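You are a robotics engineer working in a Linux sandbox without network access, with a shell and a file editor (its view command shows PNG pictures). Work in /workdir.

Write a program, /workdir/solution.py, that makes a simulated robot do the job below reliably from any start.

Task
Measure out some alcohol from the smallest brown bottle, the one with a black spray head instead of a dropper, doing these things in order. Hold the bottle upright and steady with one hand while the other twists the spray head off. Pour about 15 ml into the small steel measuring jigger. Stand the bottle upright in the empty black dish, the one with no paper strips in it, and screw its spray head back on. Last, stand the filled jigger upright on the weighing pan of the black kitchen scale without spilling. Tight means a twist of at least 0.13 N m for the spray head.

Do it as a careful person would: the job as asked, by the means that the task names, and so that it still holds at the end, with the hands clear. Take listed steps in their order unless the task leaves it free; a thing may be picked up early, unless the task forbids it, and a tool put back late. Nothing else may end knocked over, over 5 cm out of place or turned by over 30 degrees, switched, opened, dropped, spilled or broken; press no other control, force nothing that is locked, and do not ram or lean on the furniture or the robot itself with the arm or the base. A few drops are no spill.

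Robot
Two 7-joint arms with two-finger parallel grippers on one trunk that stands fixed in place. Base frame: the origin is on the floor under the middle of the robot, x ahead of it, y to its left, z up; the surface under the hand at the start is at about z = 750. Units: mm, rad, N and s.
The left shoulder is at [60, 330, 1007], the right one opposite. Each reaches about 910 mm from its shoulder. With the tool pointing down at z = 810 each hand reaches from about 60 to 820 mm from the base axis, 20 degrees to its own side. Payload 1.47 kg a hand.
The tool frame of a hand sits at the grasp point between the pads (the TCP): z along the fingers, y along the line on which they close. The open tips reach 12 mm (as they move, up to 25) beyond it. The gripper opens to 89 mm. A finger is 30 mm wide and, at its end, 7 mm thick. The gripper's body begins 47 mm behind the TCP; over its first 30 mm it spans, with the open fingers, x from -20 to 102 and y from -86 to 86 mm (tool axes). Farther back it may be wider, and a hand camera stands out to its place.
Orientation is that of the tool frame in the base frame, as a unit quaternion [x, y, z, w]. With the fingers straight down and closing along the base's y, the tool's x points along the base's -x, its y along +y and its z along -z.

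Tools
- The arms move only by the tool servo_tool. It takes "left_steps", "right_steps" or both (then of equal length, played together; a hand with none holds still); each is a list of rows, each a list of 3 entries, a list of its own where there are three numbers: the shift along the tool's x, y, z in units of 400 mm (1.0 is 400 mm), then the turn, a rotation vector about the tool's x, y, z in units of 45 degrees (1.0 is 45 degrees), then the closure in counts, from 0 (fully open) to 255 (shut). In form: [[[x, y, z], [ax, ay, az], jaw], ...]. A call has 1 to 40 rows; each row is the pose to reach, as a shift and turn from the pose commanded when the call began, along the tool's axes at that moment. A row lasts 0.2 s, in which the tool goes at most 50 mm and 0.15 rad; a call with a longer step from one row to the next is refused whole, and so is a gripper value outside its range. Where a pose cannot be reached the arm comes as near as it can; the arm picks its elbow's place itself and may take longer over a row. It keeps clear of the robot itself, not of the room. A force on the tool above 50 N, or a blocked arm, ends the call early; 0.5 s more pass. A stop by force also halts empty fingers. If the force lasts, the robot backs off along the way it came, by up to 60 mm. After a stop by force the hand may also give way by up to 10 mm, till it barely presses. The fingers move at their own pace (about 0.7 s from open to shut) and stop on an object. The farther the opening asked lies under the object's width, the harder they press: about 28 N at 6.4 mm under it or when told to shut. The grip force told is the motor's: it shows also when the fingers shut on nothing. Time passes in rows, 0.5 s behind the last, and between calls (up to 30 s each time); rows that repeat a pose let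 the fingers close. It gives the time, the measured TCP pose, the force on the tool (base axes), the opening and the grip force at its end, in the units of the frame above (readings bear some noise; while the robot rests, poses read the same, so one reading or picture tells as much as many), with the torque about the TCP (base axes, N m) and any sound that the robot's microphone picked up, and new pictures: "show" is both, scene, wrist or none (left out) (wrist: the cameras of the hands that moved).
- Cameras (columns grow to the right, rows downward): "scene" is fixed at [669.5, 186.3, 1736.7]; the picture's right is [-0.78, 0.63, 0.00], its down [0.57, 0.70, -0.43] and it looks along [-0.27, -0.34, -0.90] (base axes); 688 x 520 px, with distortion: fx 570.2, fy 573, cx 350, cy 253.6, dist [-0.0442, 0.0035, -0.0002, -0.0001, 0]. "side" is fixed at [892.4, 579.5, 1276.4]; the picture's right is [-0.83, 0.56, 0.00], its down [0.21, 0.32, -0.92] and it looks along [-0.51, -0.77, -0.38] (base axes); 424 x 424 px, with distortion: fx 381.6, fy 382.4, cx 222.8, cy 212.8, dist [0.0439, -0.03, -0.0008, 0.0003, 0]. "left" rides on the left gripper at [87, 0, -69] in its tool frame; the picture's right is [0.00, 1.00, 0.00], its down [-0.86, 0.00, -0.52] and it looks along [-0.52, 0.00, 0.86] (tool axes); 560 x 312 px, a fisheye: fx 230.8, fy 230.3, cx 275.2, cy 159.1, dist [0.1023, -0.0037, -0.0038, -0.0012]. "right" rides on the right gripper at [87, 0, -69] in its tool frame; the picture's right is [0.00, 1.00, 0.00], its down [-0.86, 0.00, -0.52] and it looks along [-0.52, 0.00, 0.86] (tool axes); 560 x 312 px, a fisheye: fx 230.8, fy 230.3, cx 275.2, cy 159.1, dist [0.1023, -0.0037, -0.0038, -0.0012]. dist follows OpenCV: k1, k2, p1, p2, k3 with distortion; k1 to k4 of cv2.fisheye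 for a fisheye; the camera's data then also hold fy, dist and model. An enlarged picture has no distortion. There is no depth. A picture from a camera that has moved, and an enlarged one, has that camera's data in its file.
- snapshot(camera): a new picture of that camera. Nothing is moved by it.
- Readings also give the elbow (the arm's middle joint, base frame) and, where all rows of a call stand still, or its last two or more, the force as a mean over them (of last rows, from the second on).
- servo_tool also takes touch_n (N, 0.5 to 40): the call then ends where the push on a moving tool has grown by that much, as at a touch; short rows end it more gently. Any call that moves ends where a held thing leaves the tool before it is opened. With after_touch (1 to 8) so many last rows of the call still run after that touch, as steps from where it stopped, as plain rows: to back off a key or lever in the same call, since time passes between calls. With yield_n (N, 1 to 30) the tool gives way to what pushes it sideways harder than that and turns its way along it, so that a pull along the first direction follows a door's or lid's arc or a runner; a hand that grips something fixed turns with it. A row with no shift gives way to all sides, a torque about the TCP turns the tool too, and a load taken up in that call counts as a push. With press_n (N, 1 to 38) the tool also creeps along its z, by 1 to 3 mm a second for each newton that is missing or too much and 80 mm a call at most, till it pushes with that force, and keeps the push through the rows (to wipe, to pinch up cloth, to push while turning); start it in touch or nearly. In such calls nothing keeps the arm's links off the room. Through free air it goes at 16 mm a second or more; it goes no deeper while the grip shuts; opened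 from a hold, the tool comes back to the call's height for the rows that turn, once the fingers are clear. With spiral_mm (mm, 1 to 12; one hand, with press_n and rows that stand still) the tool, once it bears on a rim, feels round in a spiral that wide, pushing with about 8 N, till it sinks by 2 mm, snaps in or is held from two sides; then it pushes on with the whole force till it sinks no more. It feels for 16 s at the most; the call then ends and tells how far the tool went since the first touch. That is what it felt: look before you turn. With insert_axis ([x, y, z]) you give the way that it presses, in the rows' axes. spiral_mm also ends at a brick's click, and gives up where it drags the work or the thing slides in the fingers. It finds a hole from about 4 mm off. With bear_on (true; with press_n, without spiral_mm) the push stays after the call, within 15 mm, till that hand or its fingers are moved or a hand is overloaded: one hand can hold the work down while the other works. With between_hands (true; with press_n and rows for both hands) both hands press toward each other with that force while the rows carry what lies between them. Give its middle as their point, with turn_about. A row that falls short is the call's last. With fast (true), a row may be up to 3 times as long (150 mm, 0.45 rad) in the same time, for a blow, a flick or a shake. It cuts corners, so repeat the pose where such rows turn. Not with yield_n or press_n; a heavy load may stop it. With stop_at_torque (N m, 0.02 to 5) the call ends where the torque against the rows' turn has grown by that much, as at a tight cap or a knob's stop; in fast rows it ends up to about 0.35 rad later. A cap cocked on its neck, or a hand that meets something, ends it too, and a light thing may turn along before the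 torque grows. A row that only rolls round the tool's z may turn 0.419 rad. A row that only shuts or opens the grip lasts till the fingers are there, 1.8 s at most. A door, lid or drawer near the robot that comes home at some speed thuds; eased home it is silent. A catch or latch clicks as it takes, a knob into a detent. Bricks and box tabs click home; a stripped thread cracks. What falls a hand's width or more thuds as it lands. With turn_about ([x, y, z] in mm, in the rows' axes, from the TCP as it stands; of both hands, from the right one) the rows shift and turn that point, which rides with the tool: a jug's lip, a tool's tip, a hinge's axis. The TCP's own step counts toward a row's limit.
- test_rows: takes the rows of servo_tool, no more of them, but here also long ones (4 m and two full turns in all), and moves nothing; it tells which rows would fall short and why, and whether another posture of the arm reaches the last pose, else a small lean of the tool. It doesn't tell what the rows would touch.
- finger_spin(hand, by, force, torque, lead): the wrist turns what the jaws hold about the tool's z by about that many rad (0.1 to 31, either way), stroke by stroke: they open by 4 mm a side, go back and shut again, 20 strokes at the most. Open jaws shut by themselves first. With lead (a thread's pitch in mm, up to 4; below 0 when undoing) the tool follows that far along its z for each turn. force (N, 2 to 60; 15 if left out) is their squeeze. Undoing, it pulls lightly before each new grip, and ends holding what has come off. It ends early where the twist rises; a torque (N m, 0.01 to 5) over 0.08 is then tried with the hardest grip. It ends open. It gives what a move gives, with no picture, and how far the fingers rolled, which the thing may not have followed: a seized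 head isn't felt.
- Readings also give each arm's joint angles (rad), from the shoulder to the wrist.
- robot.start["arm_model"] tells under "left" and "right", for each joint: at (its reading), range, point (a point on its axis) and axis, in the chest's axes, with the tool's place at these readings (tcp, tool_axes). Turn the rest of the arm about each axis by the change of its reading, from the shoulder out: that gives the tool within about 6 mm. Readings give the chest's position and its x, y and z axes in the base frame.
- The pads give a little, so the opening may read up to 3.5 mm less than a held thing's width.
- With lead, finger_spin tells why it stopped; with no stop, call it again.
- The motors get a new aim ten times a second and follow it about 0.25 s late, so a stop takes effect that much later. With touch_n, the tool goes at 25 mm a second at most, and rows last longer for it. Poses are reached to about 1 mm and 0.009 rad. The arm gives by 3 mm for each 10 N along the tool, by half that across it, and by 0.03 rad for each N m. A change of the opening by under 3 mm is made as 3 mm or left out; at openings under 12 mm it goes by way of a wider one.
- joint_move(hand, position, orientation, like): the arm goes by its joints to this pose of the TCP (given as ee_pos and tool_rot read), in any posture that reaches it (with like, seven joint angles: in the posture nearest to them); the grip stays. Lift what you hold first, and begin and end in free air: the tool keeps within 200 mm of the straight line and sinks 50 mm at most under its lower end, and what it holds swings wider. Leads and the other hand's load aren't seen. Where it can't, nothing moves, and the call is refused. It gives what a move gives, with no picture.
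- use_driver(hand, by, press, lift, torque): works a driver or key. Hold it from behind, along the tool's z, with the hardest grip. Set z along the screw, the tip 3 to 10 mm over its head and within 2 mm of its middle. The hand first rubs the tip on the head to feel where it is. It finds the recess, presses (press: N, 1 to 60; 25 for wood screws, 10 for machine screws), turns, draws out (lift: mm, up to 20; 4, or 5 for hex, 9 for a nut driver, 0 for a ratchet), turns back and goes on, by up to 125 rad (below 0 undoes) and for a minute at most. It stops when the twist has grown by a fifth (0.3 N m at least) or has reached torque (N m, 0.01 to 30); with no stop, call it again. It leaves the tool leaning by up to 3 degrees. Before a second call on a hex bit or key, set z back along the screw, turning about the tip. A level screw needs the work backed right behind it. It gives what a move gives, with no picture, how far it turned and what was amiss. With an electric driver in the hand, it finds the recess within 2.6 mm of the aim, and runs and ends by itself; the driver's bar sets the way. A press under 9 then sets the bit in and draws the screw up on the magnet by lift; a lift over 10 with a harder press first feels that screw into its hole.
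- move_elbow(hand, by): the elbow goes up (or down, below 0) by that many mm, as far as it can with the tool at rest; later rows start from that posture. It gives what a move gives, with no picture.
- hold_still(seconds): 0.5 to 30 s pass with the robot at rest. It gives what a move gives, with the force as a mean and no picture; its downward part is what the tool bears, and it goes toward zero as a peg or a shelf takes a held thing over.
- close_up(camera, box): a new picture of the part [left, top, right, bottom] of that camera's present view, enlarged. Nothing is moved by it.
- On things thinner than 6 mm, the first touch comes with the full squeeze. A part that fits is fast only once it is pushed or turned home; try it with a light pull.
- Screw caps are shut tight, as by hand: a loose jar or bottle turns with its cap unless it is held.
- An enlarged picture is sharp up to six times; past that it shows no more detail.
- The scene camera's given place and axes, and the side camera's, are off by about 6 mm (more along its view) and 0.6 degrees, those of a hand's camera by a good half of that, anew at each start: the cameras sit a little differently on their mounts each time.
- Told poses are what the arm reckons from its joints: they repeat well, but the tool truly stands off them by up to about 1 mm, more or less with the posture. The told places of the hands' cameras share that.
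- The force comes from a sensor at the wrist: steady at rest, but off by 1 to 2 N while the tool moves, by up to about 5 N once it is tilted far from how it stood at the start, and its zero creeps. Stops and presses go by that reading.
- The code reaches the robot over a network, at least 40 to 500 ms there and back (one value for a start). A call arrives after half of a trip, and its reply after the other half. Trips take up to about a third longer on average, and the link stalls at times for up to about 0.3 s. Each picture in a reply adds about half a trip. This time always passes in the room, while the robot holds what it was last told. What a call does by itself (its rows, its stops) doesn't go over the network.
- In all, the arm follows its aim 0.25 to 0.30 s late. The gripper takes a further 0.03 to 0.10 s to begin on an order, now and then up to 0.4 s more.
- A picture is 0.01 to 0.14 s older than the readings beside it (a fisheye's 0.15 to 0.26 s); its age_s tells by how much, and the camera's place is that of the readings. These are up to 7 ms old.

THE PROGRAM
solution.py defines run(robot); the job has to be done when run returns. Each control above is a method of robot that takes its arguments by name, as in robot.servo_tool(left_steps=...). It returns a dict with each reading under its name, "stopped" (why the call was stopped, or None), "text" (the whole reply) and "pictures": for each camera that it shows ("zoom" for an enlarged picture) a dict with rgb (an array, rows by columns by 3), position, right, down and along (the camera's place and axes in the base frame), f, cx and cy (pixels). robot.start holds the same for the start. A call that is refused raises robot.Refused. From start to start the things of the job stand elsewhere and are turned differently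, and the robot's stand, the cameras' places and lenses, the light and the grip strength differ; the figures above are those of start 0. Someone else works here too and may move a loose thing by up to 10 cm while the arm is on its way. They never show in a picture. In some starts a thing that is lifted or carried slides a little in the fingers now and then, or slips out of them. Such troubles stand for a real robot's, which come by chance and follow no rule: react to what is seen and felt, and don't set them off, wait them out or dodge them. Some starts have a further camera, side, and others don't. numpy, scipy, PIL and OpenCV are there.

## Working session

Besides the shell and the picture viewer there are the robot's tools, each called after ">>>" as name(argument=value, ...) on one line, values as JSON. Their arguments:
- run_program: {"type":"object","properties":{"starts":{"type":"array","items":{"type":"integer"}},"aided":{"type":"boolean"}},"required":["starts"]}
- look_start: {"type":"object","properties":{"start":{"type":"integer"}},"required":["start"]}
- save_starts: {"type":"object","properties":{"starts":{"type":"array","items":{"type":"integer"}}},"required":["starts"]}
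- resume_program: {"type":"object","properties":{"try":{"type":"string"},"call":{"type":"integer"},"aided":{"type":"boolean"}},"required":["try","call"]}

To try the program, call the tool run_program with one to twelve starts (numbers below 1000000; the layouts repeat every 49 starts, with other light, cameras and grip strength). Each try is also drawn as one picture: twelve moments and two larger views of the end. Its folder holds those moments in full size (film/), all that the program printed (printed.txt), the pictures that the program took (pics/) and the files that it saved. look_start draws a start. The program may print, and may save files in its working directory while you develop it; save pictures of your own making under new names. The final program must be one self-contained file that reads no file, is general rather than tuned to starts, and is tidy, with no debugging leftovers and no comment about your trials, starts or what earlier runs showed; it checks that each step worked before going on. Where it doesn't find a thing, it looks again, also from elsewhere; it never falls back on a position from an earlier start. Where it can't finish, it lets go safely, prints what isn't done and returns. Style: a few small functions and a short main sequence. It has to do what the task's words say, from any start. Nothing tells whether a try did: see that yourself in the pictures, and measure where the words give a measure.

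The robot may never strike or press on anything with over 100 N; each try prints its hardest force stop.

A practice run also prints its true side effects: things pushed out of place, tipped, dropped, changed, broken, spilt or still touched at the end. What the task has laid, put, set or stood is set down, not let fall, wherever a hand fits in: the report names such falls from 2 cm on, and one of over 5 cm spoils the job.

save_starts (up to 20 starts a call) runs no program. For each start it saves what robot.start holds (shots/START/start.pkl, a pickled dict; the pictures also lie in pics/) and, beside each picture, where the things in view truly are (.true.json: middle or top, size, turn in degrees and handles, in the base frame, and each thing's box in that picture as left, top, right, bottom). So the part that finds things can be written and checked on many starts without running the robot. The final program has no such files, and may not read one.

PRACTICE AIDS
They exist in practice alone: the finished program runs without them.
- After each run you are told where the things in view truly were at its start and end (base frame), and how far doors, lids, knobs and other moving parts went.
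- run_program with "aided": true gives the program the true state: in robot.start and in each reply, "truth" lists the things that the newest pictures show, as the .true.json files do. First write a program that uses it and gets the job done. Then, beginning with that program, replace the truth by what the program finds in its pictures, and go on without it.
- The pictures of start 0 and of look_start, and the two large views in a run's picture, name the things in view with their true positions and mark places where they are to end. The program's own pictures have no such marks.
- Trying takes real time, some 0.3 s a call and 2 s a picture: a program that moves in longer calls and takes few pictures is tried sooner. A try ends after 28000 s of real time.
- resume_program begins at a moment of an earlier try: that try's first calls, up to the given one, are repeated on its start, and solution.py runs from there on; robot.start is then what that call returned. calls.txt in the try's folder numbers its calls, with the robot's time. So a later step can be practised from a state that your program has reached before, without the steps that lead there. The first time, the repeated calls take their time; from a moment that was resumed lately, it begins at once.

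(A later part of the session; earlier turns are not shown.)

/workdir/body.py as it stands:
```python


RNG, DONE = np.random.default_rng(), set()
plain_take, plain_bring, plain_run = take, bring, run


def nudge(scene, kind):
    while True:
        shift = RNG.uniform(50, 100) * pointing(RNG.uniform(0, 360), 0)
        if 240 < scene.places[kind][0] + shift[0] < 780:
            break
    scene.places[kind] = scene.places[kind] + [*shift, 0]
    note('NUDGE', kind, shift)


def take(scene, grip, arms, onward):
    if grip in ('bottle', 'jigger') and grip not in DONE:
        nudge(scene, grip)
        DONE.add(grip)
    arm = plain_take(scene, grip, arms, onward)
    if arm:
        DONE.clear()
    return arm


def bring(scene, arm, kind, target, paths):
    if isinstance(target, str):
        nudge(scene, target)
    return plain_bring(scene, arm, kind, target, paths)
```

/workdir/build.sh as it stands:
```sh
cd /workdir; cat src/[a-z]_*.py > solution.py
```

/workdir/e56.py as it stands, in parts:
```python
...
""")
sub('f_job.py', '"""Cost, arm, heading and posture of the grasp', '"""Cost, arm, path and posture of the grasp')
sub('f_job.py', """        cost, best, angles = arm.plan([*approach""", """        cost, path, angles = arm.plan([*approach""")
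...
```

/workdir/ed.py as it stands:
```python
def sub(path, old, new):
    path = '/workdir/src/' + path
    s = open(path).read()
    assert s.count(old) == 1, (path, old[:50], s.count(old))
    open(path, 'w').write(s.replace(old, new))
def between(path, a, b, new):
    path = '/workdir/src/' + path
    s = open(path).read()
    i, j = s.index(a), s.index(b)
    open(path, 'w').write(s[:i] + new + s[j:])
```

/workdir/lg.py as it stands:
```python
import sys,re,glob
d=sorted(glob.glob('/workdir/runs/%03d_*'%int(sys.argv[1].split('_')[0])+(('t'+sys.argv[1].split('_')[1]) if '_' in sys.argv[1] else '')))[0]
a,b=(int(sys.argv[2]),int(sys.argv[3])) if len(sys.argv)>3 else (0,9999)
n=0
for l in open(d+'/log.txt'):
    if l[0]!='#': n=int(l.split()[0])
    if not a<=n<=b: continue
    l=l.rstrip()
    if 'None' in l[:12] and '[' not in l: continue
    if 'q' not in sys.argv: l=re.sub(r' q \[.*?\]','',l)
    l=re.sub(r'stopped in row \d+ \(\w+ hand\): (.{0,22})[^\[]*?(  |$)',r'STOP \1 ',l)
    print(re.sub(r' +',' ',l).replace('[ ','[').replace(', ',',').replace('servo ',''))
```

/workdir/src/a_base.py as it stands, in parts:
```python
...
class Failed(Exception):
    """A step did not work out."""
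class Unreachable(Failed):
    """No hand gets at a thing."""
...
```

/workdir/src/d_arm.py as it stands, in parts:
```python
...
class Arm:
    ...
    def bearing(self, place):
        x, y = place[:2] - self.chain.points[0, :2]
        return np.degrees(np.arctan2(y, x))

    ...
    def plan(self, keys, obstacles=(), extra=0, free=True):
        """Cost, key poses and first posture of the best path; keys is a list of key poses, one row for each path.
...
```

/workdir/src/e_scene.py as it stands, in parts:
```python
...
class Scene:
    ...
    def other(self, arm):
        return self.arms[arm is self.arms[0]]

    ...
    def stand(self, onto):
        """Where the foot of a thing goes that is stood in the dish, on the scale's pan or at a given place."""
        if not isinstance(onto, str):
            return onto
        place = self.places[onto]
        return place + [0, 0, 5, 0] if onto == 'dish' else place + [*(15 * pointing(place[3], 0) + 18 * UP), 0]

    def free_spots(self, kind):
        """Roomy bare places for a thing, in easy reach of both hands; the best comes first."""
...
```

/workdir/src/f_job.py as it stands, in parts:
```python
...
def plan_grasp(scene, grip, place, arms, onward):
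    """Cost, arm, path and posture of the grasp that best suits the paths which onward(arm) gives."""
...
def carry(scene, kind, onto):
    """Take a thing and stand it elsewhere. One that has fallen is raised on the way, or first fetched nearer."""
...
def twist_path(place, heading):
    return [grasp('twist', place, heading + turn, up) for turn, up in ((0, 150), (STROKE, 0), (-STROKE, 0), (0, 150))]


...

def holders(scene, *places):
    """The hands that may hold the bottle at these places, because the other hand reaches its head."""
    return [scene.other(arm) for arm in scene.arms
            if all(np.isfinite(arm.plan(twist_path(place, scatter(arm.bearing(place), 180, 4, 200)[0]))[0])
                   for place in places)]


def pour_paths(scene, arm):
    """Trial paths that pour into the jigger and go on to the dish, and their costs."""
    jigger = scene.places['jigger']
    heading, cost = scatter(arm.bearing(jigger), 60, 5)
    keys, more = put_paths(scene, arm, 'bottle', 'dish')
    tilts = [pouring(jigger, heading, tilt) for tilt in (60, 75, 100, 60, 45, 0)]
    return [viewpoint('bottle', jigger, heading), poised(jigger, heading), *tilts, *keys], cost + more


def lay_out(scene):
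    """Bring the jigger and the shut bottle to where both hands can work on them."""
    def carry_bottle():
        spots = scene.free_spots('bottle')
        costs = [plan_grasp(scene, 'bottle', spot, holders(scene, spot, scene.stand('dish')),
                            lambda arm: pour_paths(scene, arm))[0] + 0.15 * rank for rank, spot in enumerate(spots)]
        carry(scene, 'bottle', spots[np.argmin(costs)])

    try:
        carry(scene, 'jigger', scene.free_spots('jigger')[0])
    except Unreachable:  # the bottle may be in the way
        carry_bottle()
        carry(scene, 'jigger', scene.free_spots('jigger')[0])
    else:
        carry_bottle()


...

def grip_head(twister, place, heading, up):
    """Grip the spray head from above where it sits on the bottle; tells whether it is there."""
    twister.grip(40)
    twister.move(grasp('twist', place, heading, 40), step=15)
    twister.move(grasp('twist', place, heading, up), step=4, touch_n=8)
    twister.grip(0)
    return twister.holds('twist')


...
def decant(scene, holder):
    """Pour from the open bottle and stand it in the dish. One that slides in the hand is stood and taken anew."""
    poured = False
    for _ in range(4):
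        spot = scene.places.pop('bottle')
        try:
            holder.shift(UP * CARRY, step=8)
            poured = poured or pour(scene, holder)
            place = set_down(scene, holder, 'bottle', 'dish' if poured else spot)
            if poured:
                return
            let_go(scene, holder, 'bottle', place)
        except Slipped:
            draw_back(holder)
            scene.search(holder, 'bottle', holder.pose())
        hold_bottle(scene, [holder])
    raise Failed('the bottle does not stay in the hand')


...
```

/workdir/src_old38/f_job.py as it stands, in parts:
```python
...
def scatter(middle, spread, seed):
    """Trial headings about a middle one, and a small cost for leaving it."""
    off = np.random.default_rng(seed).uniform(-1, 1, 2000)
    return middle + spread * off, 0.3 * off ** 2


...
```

>>> run_program(starts=[65,66,67,69,70,71], aided=true)

```text
start 65: the program ran to its end; ended at 467 s after 277 calls; force stops 0; side effects: none; picture: runs/061_start65/film.png
truly, at the start (base frame, mm): spray bottle middle [725.0, -94.0, 790.0], turned -50.0 degrees; jigger middle [723.0, 147.0, 793.0], turned -90.0 degrees; empty dish middle [336.0, -74.0, 765.0], turned 56.0 degrees; kitchen scale pan top [388.0, 180.0, 768.0], turned -90.0 degrees; kitchen scale middle [370.0, 180.0, 759.0], turned -90.0 degrees; kitchen scale tare button middle [284.0, 125.0, 769.0], slid to -0.0 (shut 0.0, open 2.0); record card middle [598.0, 164.0, 751.0], turned -88.0 degrees
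truly, at the end (base frame, mm): spray bottle middle [336.0, -75.0, 795.0], turned -19.0 degrees; jigger middle [388.0, 178.0, 811.0], turned 5.0 degrees; empty dish middle [336.0, -74.0, 765.0], turned 56.0 degrees; kitchen scale pan top [388.0, 180.0, 768.0], turned -90.0 degrees; used glove middle [591.0, 448.0, 764.0]; scent menu middle [620.0, 447.0, 751.0], turned -88.0 degrees; metal sheet middle [629.0, -438.0, 751.0], turned -93.0 degrees; ink pad middle [560.0, 725.0, 758.0], turned -90.0 degrees; metal sheet middle [633.0, 374.0, 750.0], turned -89.0 degrees; paper straw middle [611.0, 329.0, 756.0], turned 177.0 degrees
truly, parts that move: kitchen scale tare button slides from 0 (shut) to 2 (open) mm: -0 at the start, -0 to -0 on the way, -0 at the end; spray button slides from 0 (shut) to 4 (open) mm: -0 at the start, -0 to -0 on the way, -0 at the end

start 66: the program ran to its end; ended at 201 s after 94 calls; force stops 0; side effects: none; picture: runs/061_start66/film.png
truly, at the start (base frame, mm): spray bottle middle [725.0, -44.0, 790.0], turned -50.0 degrees; jigger middle [720.0, 222.0, 793.0], turned 166.0 degrees; empty dish middle [319.0, -225.0, 765.0], turned -104.0 degrees; kitchen scale pan top [388.0, 230.0, 768.0], turned -90.0 degrees; kitchen scale tare button middle [284.0, 175.0, 769.0], slid to -0.0 (shut 0.0, open 2.0); kitchen scale middle [370.0, 230.0, 759.0], turned -90.0 degrees; record card middle [598.0, 214.0, 751.0], turned -88.0 degrees; spray button middle [725.0, -44.0, 854.0], slid to -0.0 (shut 0.0, open 4.0)
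truly, at the end (base frame, mm): spray bottle middle [610.0, -122.0, 790.0], turned -99.0 degrees; jigger middle [501.0, -50.0, 793.0], turned 123.0 degrees; empty dish middle [319.0, -225.0, 765.0], turned -104.0 degrees; kitchen scale pan top [388.0, 230.0, 768.0], turned -90.0 degrees; used glove middle [591.0, 498.0, 764.0]; scent menu middle [620.0, 497.0, 751.0], turned -88.0 degrees; paper straw middle [611.0, 379.0, 756.0], turned 177.0 degrees; metal sheet middle [633.0, 424.0, 750.0], turned -89.0 degrees; metal sheet middle [629.0, -388.0, 751.0], turned -93.0 degrees; kitchen scale middle [370.0, 230.0, 759.0], turned -90.0 degrees; instruction card middle [635.0, 363.0, 752.0], turned -90.0 degrees; scent menu middle [640.0, 370.0, 751.0], turned -91.0 degrees
truly, parts that move: kitchen scale tare button slides from 0 (shut) to 2 (open) mm: -0 at the start, -0 to -0 on the way, -0 at the end; spray button slides from 0 (shut) to 4 (open) mm: -0 at the start, -0 to -0 on the way, -0 at the end
Not done: twisting the spray head off; pouring and standing the bottle in the dish; screwing the spray head on; standing 15 ml on the scale (cannot reach the bottle).

start 67: the program ran to its end; ended at 485 s after 276 calls; force stops 0; side effects: none; picture: runs/061_start67/film.png
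truly, at the start (base frame, mm): spray bottle middle [725.0, -94.0, 790.0], turned -50.0 degrees; jigger middle [723.0, 147.0, 793.0], turned -90.0 degrees; empty dish middle [365.0, -169.0, 765.0], turned 89.0 degrees; kitchen scale pan top [388.0, 180.0, 768.0], turned -90.0 degrees; kitchen scale middle [370.0, 180.0, 759.0], turned -90.0 degrees; kitchen scale tare button middle [284.0, 125.0, 769.0], slid to -0.0 (shut 0.0, open 2.0); record card middle [598.0, 164.0, 751.0], turned -88.0 degrees; paper straw middle [611.0, 329.0, 756.0], turned 177.0 degrees; instruction card middle [635.0, 313.0, 752.0], turned -90.0 degrees; spray button middle [725.0, -94.0, 854.0], slid to -0.0 (shut 0.0, open 4.0); scent menu middle [640.0, 320.0, 751.0], turned -91.0 degrees
truly, at the end (base frame, mm): spray bottle middle [364.0, -169.0, 795.0], turned -112.0 degrees; jigger middle [384.0, 181.0, 811.0], turned -117.0 degrees; empty dish middle [365.0, -169.0, 765.0], turned 89.0 degrees; kitchen scale pan top [388.0, 180.0, 768.0], turned -90.0 degrees; used glove middle [591.0, 448.0, 764.0]; scent menu middle [620.0, 447.0, 751.0], turned -88.0 degrees; ink pad middle [560.0, 725.0, 758.0], turned -90.0 degrees; metal sheet middle [629.0, -438.0, 751.0], turned -93.0 degrees; spray button middle [364.0, -169.0, 859.0], slid to -0.0 (shut 0.0, open 4.0); spray head middle [364.0, -169.0, 806.0], turned -51.0 degrees; metal sheet middle [633.0, 374.0, 750.0], turned -89.0 degrees; paper straw middle [611.0, 329.0, 756.0], turned 177.0 degrees
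truly, parts that move: kitchen scale tare button slides from 0 (shut) to 2 (open) mm: -0 at the start, -0 to -0 on the way, -0 at the end; spray button slides from 0 (shut) to 4 (open) mm: -0 at the start, -0 to -0 on the way, -0 at the end

start 69: the program ran to its end; ended at 140 s after 71 calls; force stops 0; side effects: none; picture: runs/061_start69/film.png
truly, at the start (base frame, mm): spray bottle middle [725.0, -194.0, 790.0], turned -50.0 degrees; jigger middle [714.0, 67.0, 793.0], turned 3.0 degrees; empty dish middle [406.0, -265.0, 765.0], turned -145.0 degrees; kitchen scale pan top [388.0, 80.0, 768.0], turned -90.0 degrees; kitchen scale middle [370.0, 80.0, 759.0], turned -90.0 degrees; kitchen scale tare button middle [284.0, 25.0, 769.0], slid to -0.0 (shut 0.0, open 2.0); spray button middle [725.0, -194.0, 854.0], slid to -0.0 (shut 0.0, open 4.0); spray head middle [725.0, -194.0, 801.0], turned -50.0 degrees
truly, at the end (base frame, mm): spray bottle middle [660.0, -69.0, 790.0], turned 4.0 degrees; jigger middle [530.0, -99.0, 793.0], turned 35.0 degrees; empty dish middle [406.0, -265.0, 765.0], turned -145.0 degrees; kitchen scale pan top [388.0, 80.0, 768.0], turned -90.0 degrees; ink pad middle [560.0, 625.0, 758.0], turned -90.0 degrees; rubber stamp middle [495.0, 735.0, 789.0], turned -90.0 degrees; metal sheet middle [629.0, -538.0, 751.0], turned -93.0 degrees; used glove middle [591.0, 348.0, 764.0]; candle jar middle [689.0, -451.0, 798.0], turned -20.0 degrees; dial middle [520.0, 825.0, 798.0], turned to 0.0 degrees (shut 0.0, open 355.0); scent menu middle [620.0, 347.0, 751.0], turned -88.0 degrees
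truly, parts that move: kitchen scale tare button slides from 0 (shut) to 2 (open) mm: -0 at the start, -0 to -0 on the way, -0 at the end; spray button slides from 0 (shut) to 4 (open) mm: -0 at the start, -0 to -0 on the way, -0 at the end; dial turns from 0 (shut) to 355 (open) degrees: 0 at the start, 0 to 0 on the way, 0 at the end
Not done: twisting the spray head off; pouring and standing the bottle in the dish; screwing the spray head on; standing 15 ml on the scale (cannot reach the bottle).

start 70: the simulator could not run this start; take another

start 71: the program ran to its end; ended at 574 s after 287 calls; force stops 0; side effects: none; picture: runs/061_start71/film.png
truly, at the start (base frame, mm): spray bottle middle [725.0, -94.0, 790.0], turned -50.0 degrees; jigger middle [748.0, 3.0, 793.0], turned 14.0 degrees; empty dish middle [367.0, -5.0, 765.0], turned 166.0 degrees; kitchen scale pan top [388.0, 180.0, 768.0], turned -90.0 degrees; kitchen scale middle [370.0, 180.0, 759.0], turned -90.0 degrees; kitchen scale tare button middle [284.0, 125.0, 769.0], slid to -0.0 (shut 0.0, open 2.0); spray button middle [725.0, -94.0, 854.0], slid to -0.0 (shut 0.0, open 4.0); spray head middle [725.0, -94.0, 801.0], turned -50.0 degrees; record card middle [598.0, 164.0, 751.0], turned -88.0 degrees
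truly, at the end (base frame, mm): spray bottle middle [366.0, -6.0, 795.0], turned -33.0 degrees; jigger middle [385.0, 180.0, 811.0], turned 76.0 degrees; empty dish middle [367.0, -5.0, 765.0], turned 166.0 degrees; kitchen scale pan top [388.0, 180.0, 768.0], turned -90.0 degrees; used glove middle [591.0, 448.0, 764.0]; scent menu middle [620.0, 447.0, 751.0], turned -88.0 degrees; ink pad middle [560.0, 725.0, 758.0], turned -90.0 degrees; metal sheet middle [629.0, -438.0, 751.0], turned -93.0 degrees; metal sheet middle [633.0, 374.0, 750.0], turned -89.0 degrees; paper straw middle [611.0, 329.0, 756.0], turned 177.0 degrees
truly, parts that move: kitchen scale tare button slides from 0 (shut) to 2 (open) mm: -0 at the start, -0 to -0 on the way, -0 at the end; spray button slides from 0 (shut) to 4 (open) mm: -0 at the start, -0 to -0 on the way, -0 at the end
```

```bash
cd /workdir && for s in 65 66 67 69 71; do echo == $s; grep "^# NUDGE\|^# fine\|^# plan bottle\|^# rough\|fall short\|FAILED" runs/061_start$s/log.txt | awk '/NUDGE/{p=1} p' | sed 's/ \+/ /g' | cut -c1-130 | grep -v "^# rough fallen" | awk '{k=$2" "$3; if ($2=="fine") printf " [%s %s]",$3,$4; else if ($2=="rough") printf " R(%s)",$4; else if ($2=="plan") printf " P(%s)", $8 $9 $11; else printf "\n%s",$0} END{print ""}' | cut -c1-330; done
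```

```text
== 65

# NUDGE jigger [-62.6 -26.3 -0. ] | true [723, 147, 750, 0, -90] [jigger 0.17] R((0.73) [jigger 0.93] [jigger 0.81] [jigger 0.88] [jigger 0.93] P(0.]((2.8372.32)) P(0.]((2.04-78.89))) P(0.]((1.8711.63))) P(((3.10right(1.96) P(((2.81right(1.87) P(0.]((3.1272.38))
# NUDGE bottle [-59.8 52.1 -0. ] | true [725, -94, 750, 0, -50] P(]((inf-81.38)) [bottle 0.10] R((0.84) [bottle 0.83] P(]((0.8223.10)) [bottle 0.44] [bottle 0.48] [bottle 0.70]
# NUDGE bottle [ 43.3 -37.5 -0. ] | true [501, -179, 750, 0, -30] P(0.]right) [bottle 0.13] R((0.75) [bottle 0.61] P(0.]right) [bottle 0.43] [bottle 0.74]
# NUDGE jigger [70.5 28.4 -0. ] | true [500, -51, 750, 0, -37] [jigger 0.05] R((0.62) [jigger 0.77] [jigger 0.90] [jigger 0.61]
# NUDGE dish [ 4.6 56.2 -0. ] | true [336, -74, 750, 0, 56] [dish 0.12] R((0.80) [dish 0.85] [dish 0.85] [bottle 0.60]
# NUDGE jigger [-44. -66.9 -0. ] | true [500, -51, 750, 0, -37] [jigger 0.06] R((0.53) [jigger 0.63] [jigger 0.68] [jigger 0.74]
# NUDGE scale [ 90.1 -27.8 -0. ] | true [370, 180, 750, 0, -90] [scale 0.25] R((0.69) [scale 0.53] [scale 0.55] [jigger 0.68]
== 66

# NUDGE jigger [-75.8 10.9 -0. ] | true [720, 222, 750, 0, 166] [jigger 0.23] R((0.75) [jigger 0.93] [jigger 0.79] [jigger 0.92] [jigger 0.91] P(((2.86right(2.19) P(((2.87right(2.15) P(0.]((1.53-89.69))) P(((2.83right(1.82) P(((infright(1.61) P(((1.52left|)
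# NUDGE bottle [-12.1 -61.4 -0. ] | true [725, -44, 750, 0, -50] P(0.]left) [bottle 0.19] R((0.67) [bottle 0.38] [fallen bottle] [fallen bottle] [fallen bottle] [fallen bottle] R((0.87) [bottle 0.38] [fallen bottle] [fallen bottle] R((0.40) [fallen bottle] [fallen bottle] R((0.80) [bottle 0.62] P(]((0.43-57.25)) [bottle 0.55] [b
# NUDGE bottle [-73.8 40.3 -0. ] | true [610, -122, 750, 0, -99] P(]((inf-90.47)))
# FAILED cannot reach the bottle | true [610, -122, 750, 0, -99]
== 67

# NUDGE jigger [48.8 11.9 -0. ] | true [723, 147, 750, 0, -90] [jigger 0.20] R((0.74) [jigger 0.75] [jigger 0.78] [jigger 0.78] [jigger 0.85] P(((1.95right(1.79) P(((1.69left|) P(0.]((inf-97.08))) P(0.]((1.64-89.70))) P(0.]((2.0311.58))) P(()|[725,)
# NUDGE bottle [-15.8 86.7 -0. ] | true [725, -94, 750, 0, -50] P(]((0.93-69.50)) [bottle 0.05] R((0.68) [bottle 0.62] P(]((0.71-57.48)) [bottle 0.52] [bottle 0.55] [bottle 0.87]
# NUDGE bottle [81.3 7.7 -0. ] | true [622, -3, 750, 0, -61] P(]((2.3459.60)) [bottle 0.09] R((0.75) [bottle 0.63] P(]((1.7783.91)) [bottle 0.51] [bottle 0.77]
# NUDGE jigger [ 63.1 -39.9 -0. ] | true [500, -51, 750, 0, -130] [jigger 0.03] R((0.58) [jigger 0.91] [jigger 0.93] [jigger 0.74]
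# NUDGE dish [ 32.5 -62.2 -0. ] | true [365, -169, 750, 0, 89] [dish 0.13] R((0.79) [dish 0.76] [dish 0.83] [bottle 0.53]
# NUDGE jigger [18.2 58.8 -0. ] | true [500, -51, 750, 0, -130] [jigger 0.10] R((0.57) [jigger 0.55] [jigger 0.70] [jigger 0.79]
# NUDGE scale [-33. 40.9 -0. ] | true [370, 180, 750, 0, -90] [scale 0.24] R((0.75) [scale 0.49] [scale 0.66] [jigger 0.78]
== 69

# NUDGE jigger [20.3 60.3 -0. ] | true [714, 67, 750, 0, 3] [jigger 0.24] R((0.76) [jigger 0.71] [jigger 0.86] [jigger 0.91] [jigger 0.92] P(((1.83left|) P(0.]((2.40-13.79))) P(0.]((1.90-75.12))) P(0.]((inf-94.73))) P(0.]((inf-108.77))) P(0.]((2.22-107.65)))
# NUDGE bottle [-67.6 -33.3 -0. ] | true [725, -194, 750, 0, -50] P(0.]left) [bottle 0.10] R((0.88) [bottle 0.82] P(0.]left) [bottle 0.38] [bottle 0.76] [bottle 0.63]
# NUDGE bottle [-74.8 -37.7 -0. ] | true [660, -69, 750, 0, 4] P(0.]left)
# FAILED cannot reach the bottle | true [660, -69, 750, 0, 4]
== 71

# NUDGE jigger [32.5 40.4 -0. ] | true [748, 3, 750, 0, 14] [jigger 0.23] R((0.91) [jigger 0.91] [jigger 0.68] [jigger 0.90] [jigger 0.87] P(0.]((2.0780.31)) P(0.]((1.8673.29)) P(((2.56right(2.13) P(0.]((1.7312.16))) P(0.]((inf-88.01))) P(0.]((2.9682.93))
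# NUDGE bottle [ 13.2 -50.9 -0. ] | true [725, -94, 750, 0, -50] P(0.]left) [bottle 0.24] R((0.88) [bottle 0.66] P(]((0.5422.07)) [bottle 0.45] [bottle 0.72] [bottle 0.72]
# NUDGE bottle [-11.4 78.8 -0. ] | true [429, -160, 750, 0, -73] P(]((1.8590.51)) [bottle 0.14] R((0.74) [bottle 0.47] P(0.]right) P(0.]right) [bottle 0.50] [bottle 0.79]
# NUDGE jigger [-44.5 -77.2 -0. ] | true [519, -61, 750, 0, 38]
124 None l test_ left hand would fall short: row 10 (row 10: the arm would meet the other arm; short by 18.0 mm and 0.07 rad; anot [jigger 0.04] R((0.89) [jigger 0.88]
135 None l test_ left hand would fall short: row 10, 11, 14 (row 10: the arm would meet the other arm; short by 71.0 mm and 0.209  [jigger 0.91] [jigger 0.64]
# NUDGE dish [-53.4 14.7 -0. ] | true [367, -5, 750, 0, 166] [dish 0.14] R((0.82) [dish 0.85]
194 None l test_ left hand would fall short: row 2, 3, 6 (row 2: the arm would meet the other arm; short by 40.0 mm and 0.035 rad; [dish 0.90] [bottle 0.60]
# NUDGE jigger [-88.1 -4.4 -0. ] | true [519, -61, 750, 0, 38] [jigger 0.22] R((0.59) [jigger 0.57] [jigger 0.81] [jigger 0.81]
# NUDGE scale [ 89.9 -33.9 -0. ] | true [370, 180, 750, 0, -90] [scale 0.21] R((0.71) [scale 0.64] [scale 0.56] [jigger 0.73]
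```

```bash
cd /workdir && cp body.py body_nudge.py && cat > e57.py <<'EOF'
from ed import *
between('f_job.py', 'def lay_out(', 'def grip_head(', '''def place_bottle(scene):
    """Stand the shut bottle on the free spot that best suits the steps to come."""
    spots = scene.free_spots('bottle')
    costs = [plan_grasp(scene, 'bottle', spot, holders(scene, spot), lambda arm: pour_paths(scene, arm))[0] + 0.15 * rank
             for rank, spot in enumerate(spots)]
    carry(scene, 'bottle', spots[np.argmin(costs)])


def hold_bottle(scene, arm=None):
    """Take hold of the standing bottle so that it can be poured from; gives the hand that has it."""
    for _ in range(6):
        if 'bottle' not in scene.places:
            raise Unreachable('the bottle has fallen over')
        arms = [arm] if arm else holders(scene, scene.places['bottle'])
        if holder := take(scene, 'bottle', arms, lambda arm: pour_paths(scene, arm)):
            return holder
    raise Unreachable('could not take hold of the bottle')


def lay_out(scene):
    """Bring the jigger and the bottle to where both hands can work on them; gives the hand that holds the bottle."""
    try:
        carry(scene, 'jigger', scene.free_spots('jigger')[0])
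    except Unreachable:  # the bottle may be in the way
        place_bottle(scene)
        carry(scene, 'jigger', scene.free_spots('jigger')[0])
    for _ in range(3):
        place_bottle(scene)
        with suppress(Unreachable):
            return hold_bottle(scene)
    raise Failed('found no place where one hand can hold the bottle and the other its head')


''')
between('f_job.py', 'def holders(', 'def pour_paths(', '''def holders(scene, spot):
    """The hands that may hold the bottle, because the other one reaches its head at this spot and in the dish."""
    return [scene.other(arm) for arm in scene.arms
            if all(np.isfinite(arm.plan(twist_path(place, scatter(arm.bearing(place), 180, 4, 200)[0]))[0])
                   for place in (spot, scene.stand('dish')))]


''')
sub('f_job.py', "hold_bottle(scene, [holder])", "hold_bottle(scene, holder)")
sub('f_job.py', """        lay_out(scene)
        holder = hold_bottle(scene, holders(scene, scene.places['bottle'], scene.stand('dish')))
""", """        holder = lay_out(scene)
""")
EOF
python e57.py; sh build.sh; python lg.py 61_71 120 140 q | cut -c1-250; python lg.py 61_71 190 200 q | cut -c1-250
```

```text
120 273.5 r [429.1 -159.5 858.9 3.7 90.3] F [0.5 -0.8 0.5] Tz 0.01 w 22.0 q [-1.2 -0.8 1.5 2.4 0.9 1.1 -0.3] head[430,-159,776,1,-13]
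121 278.3 r [428.9 -160.6 993.2 -30.9 89.7] F [0.7 -0.8 0.5] Tz 0.0 w 22.0 q [-1.1 -0.9 1.1 2.1 0.8 1.5 0.3] head[430,-161,910,0,-50]
122 281.9 r joint [399.6 -520.4 1099.7 39.8 65. ] F [0.5 -0.6 1. ] Tz 0.06 w 22.0 q [-1.5 -0.5 0.6 2.1 0.7 1.5 -1.7] head[414,-508,1020,25,19]
123 286.6 l [422.4 -156.1 932.1 -31.1 15.4] F [0.8 0. -1. ] Tz -0.06 w 36.5 q [0.4 0.3 0.7 2.3 -2.4 0.9 2.6] bottle[429,-160,890,0,-74] head[414,-508,1019,25,19]
# NUDGE jigger [-44.5 -77.2 -0. ] | true [519,-61,750,0,38]
# bring bottle 1.50 [302.4 -102.5 930.3 -11.8 45. ] -31.07 | true [429,-160,890,0,-74]
126 290.9 l [302.7 -102.9 929.4 -11.9 44.9] F [0.5 0. -0.9] Tz -0.01 w 36.5 q [0.5 -0. 0.8 2.4 -1.1 0.7 1.9] bottle[309,-104,876,30,-59]
# fine jigger 0.04 [504.3 -149.1 750. 0. ] | true [519,-61,750,0,38] v31
129 293.9 l [341.1 -93. 980.2 -40.7 45.1] F [0.5 0. -0.8] Tz -0.04 w 36.5 q [0.5 -0.2 0.4 2.5 -0.9 0.1 1.1] bottle[346,-97,927,30,-88] head[415,-508,1019,25,19]
130 None l snaps bottle[346,-98,927,30,-88] head[414,-508,1019,25,19]
132 297.1 l [300.7 -48.3 979.8 -6.8 44.8] F [0. -0.3 -0.9] Tz 0.03 w 36.5 q [0.5 -0.4 0.7 2.5 -0.8 0.7 1.6] bottle[307,-49,927,30,-54]
# rough fallen jigger (0.64 [402.4 -0.3 108. ]) (0.50 [528.4 -60.3 0. ]) (0.48 [384.4 -90.3 -144. ]) (0.46 [576.4 -78.3 114. ]) | true [519,-61,750,0,38] v32
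# rough jigger (0.89 [518.4 -62.3 0. ]) (0.39 [382.4 1.7 0. ]) (0.39 [638.4 -178.3 0. ]) | true [519,-61,750,0,38] v33
# fine jigger 0.88 [518.1 -61.6 750. 0. ] | true [519,-61,750,0,38] v34
135 None l test_ left hand would fall short: row 10,11,14 (row 10: the arm would meet the other arm; short by 71.0 mm and 0.209 rad; no clear posture reaches the last pose from here; it does with the tool turned by [-0.052,-0.035,-0.244] rad about th
# bring bottle 1.47 [342.8 -51. 930.3 -3.5 45. ] -6.77 | true [307,-49,927,30,-54]
137 309.6 l [343. -51.2 930.8 -3.3 44.9] F [0.5 -0.2 -0.8] Tz 0.01 w 36.5 q [0.3 -0.1 0.8 2.4 -1.1 0.7 1.9] bottle[349,-51,877,30,-50] head[415,-508,1020,25,19]
# fine jigger 0.91 [518.1 -61.2 750. 0. ] | true [519,-61,750,0,38] v35
139 312.4 l [448. -56.5 904.5 -3.3 60.1] F [0.3 -0.1 -0.7] Tz 0.0 w 36.5 q [0.2 0.2 0.7 2.2 -0.9 0.6 1.5] bottle[453,-57,851,45,-56]
140 None l close bottle[453,-57,850,45,-56]
# slid 0.91 [0. -0.4 0.3] v36
191 371.0 l [158.2 -3.2 980.6 27.8 45. ] F [0.3 0.2 -0.6] Tz 0.01 w 36.1 q [1.1 -0.1 0.6 2.2 -0.6 1.5 2.3] bottle[163,-1,925,32,-21] head[415,-508,1020,25,19]
# rough dish (0.82 [361.2 -3.3 0. ]) (0.34 [181.2 -93.3 0. ]) | true [367,-5,750,0,166] v59
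# fine dish 0.85 [367.2 -6.3 750. 0. ] | true [367,-5,750,0,166] v60
194 None l test_ left hand would fall short: row 2,3,6 (row 2: the arm would meet the other arm; short by 40.0 mm and 0.035 rad; no clear posture reaches the last pose from here; it does with the tool turned by [0.052,-0.175,-0.175] rad about the bas
# bring bottle 1.36 [195.7 -44.4 935.3 12.5 45. ] 27.79 | true [163,-1,925,32,-21]
196 375.4 l [195.7 -44.8 935.1 12.5 44.8] F [0.8 0. -0.2] Tz 0.02 w 36.1 q [1.1 -0.1 0.5 2.3 -0.8 1.2 2.2] bottle[201,-44,880,32,-37]
197 None l close bottle[201,-43,880,32,-36]
# fine dish 0.90 [367.2 -5.7 750. 0. ] | true [367,-5,750,0,166] v61
198 378.5 l [359. -6.9 937.6 12.4 14.9] F [0.7 -0.5 -0.6] Tz 0.11 w 36.1 q [0.9 0.1 0.4 2.4 -1.4 1.4 2.5] bottle[367,-5,893,2,-32]
199 381.0 l [360.3 -7.7 841.6 12.5 15. ] F [0.6 -0.2 -0.7] Tz 0.06 w 36.1 q [1. 0.4 0.3 2.4 -1.5 1.4 2.7] bottle[369,-6,797,2,-32]
200 386.7 l [359.2 -7.9 799.3 12.5 14.9] F [0.5 -0.7 0.4] Tz 0.11 w 36.1 q [1. 0.6 0.3 2.3 -1.6 1.5 2.8] STOP the force on the tool bottle[368,-6,755,2,-32]
```

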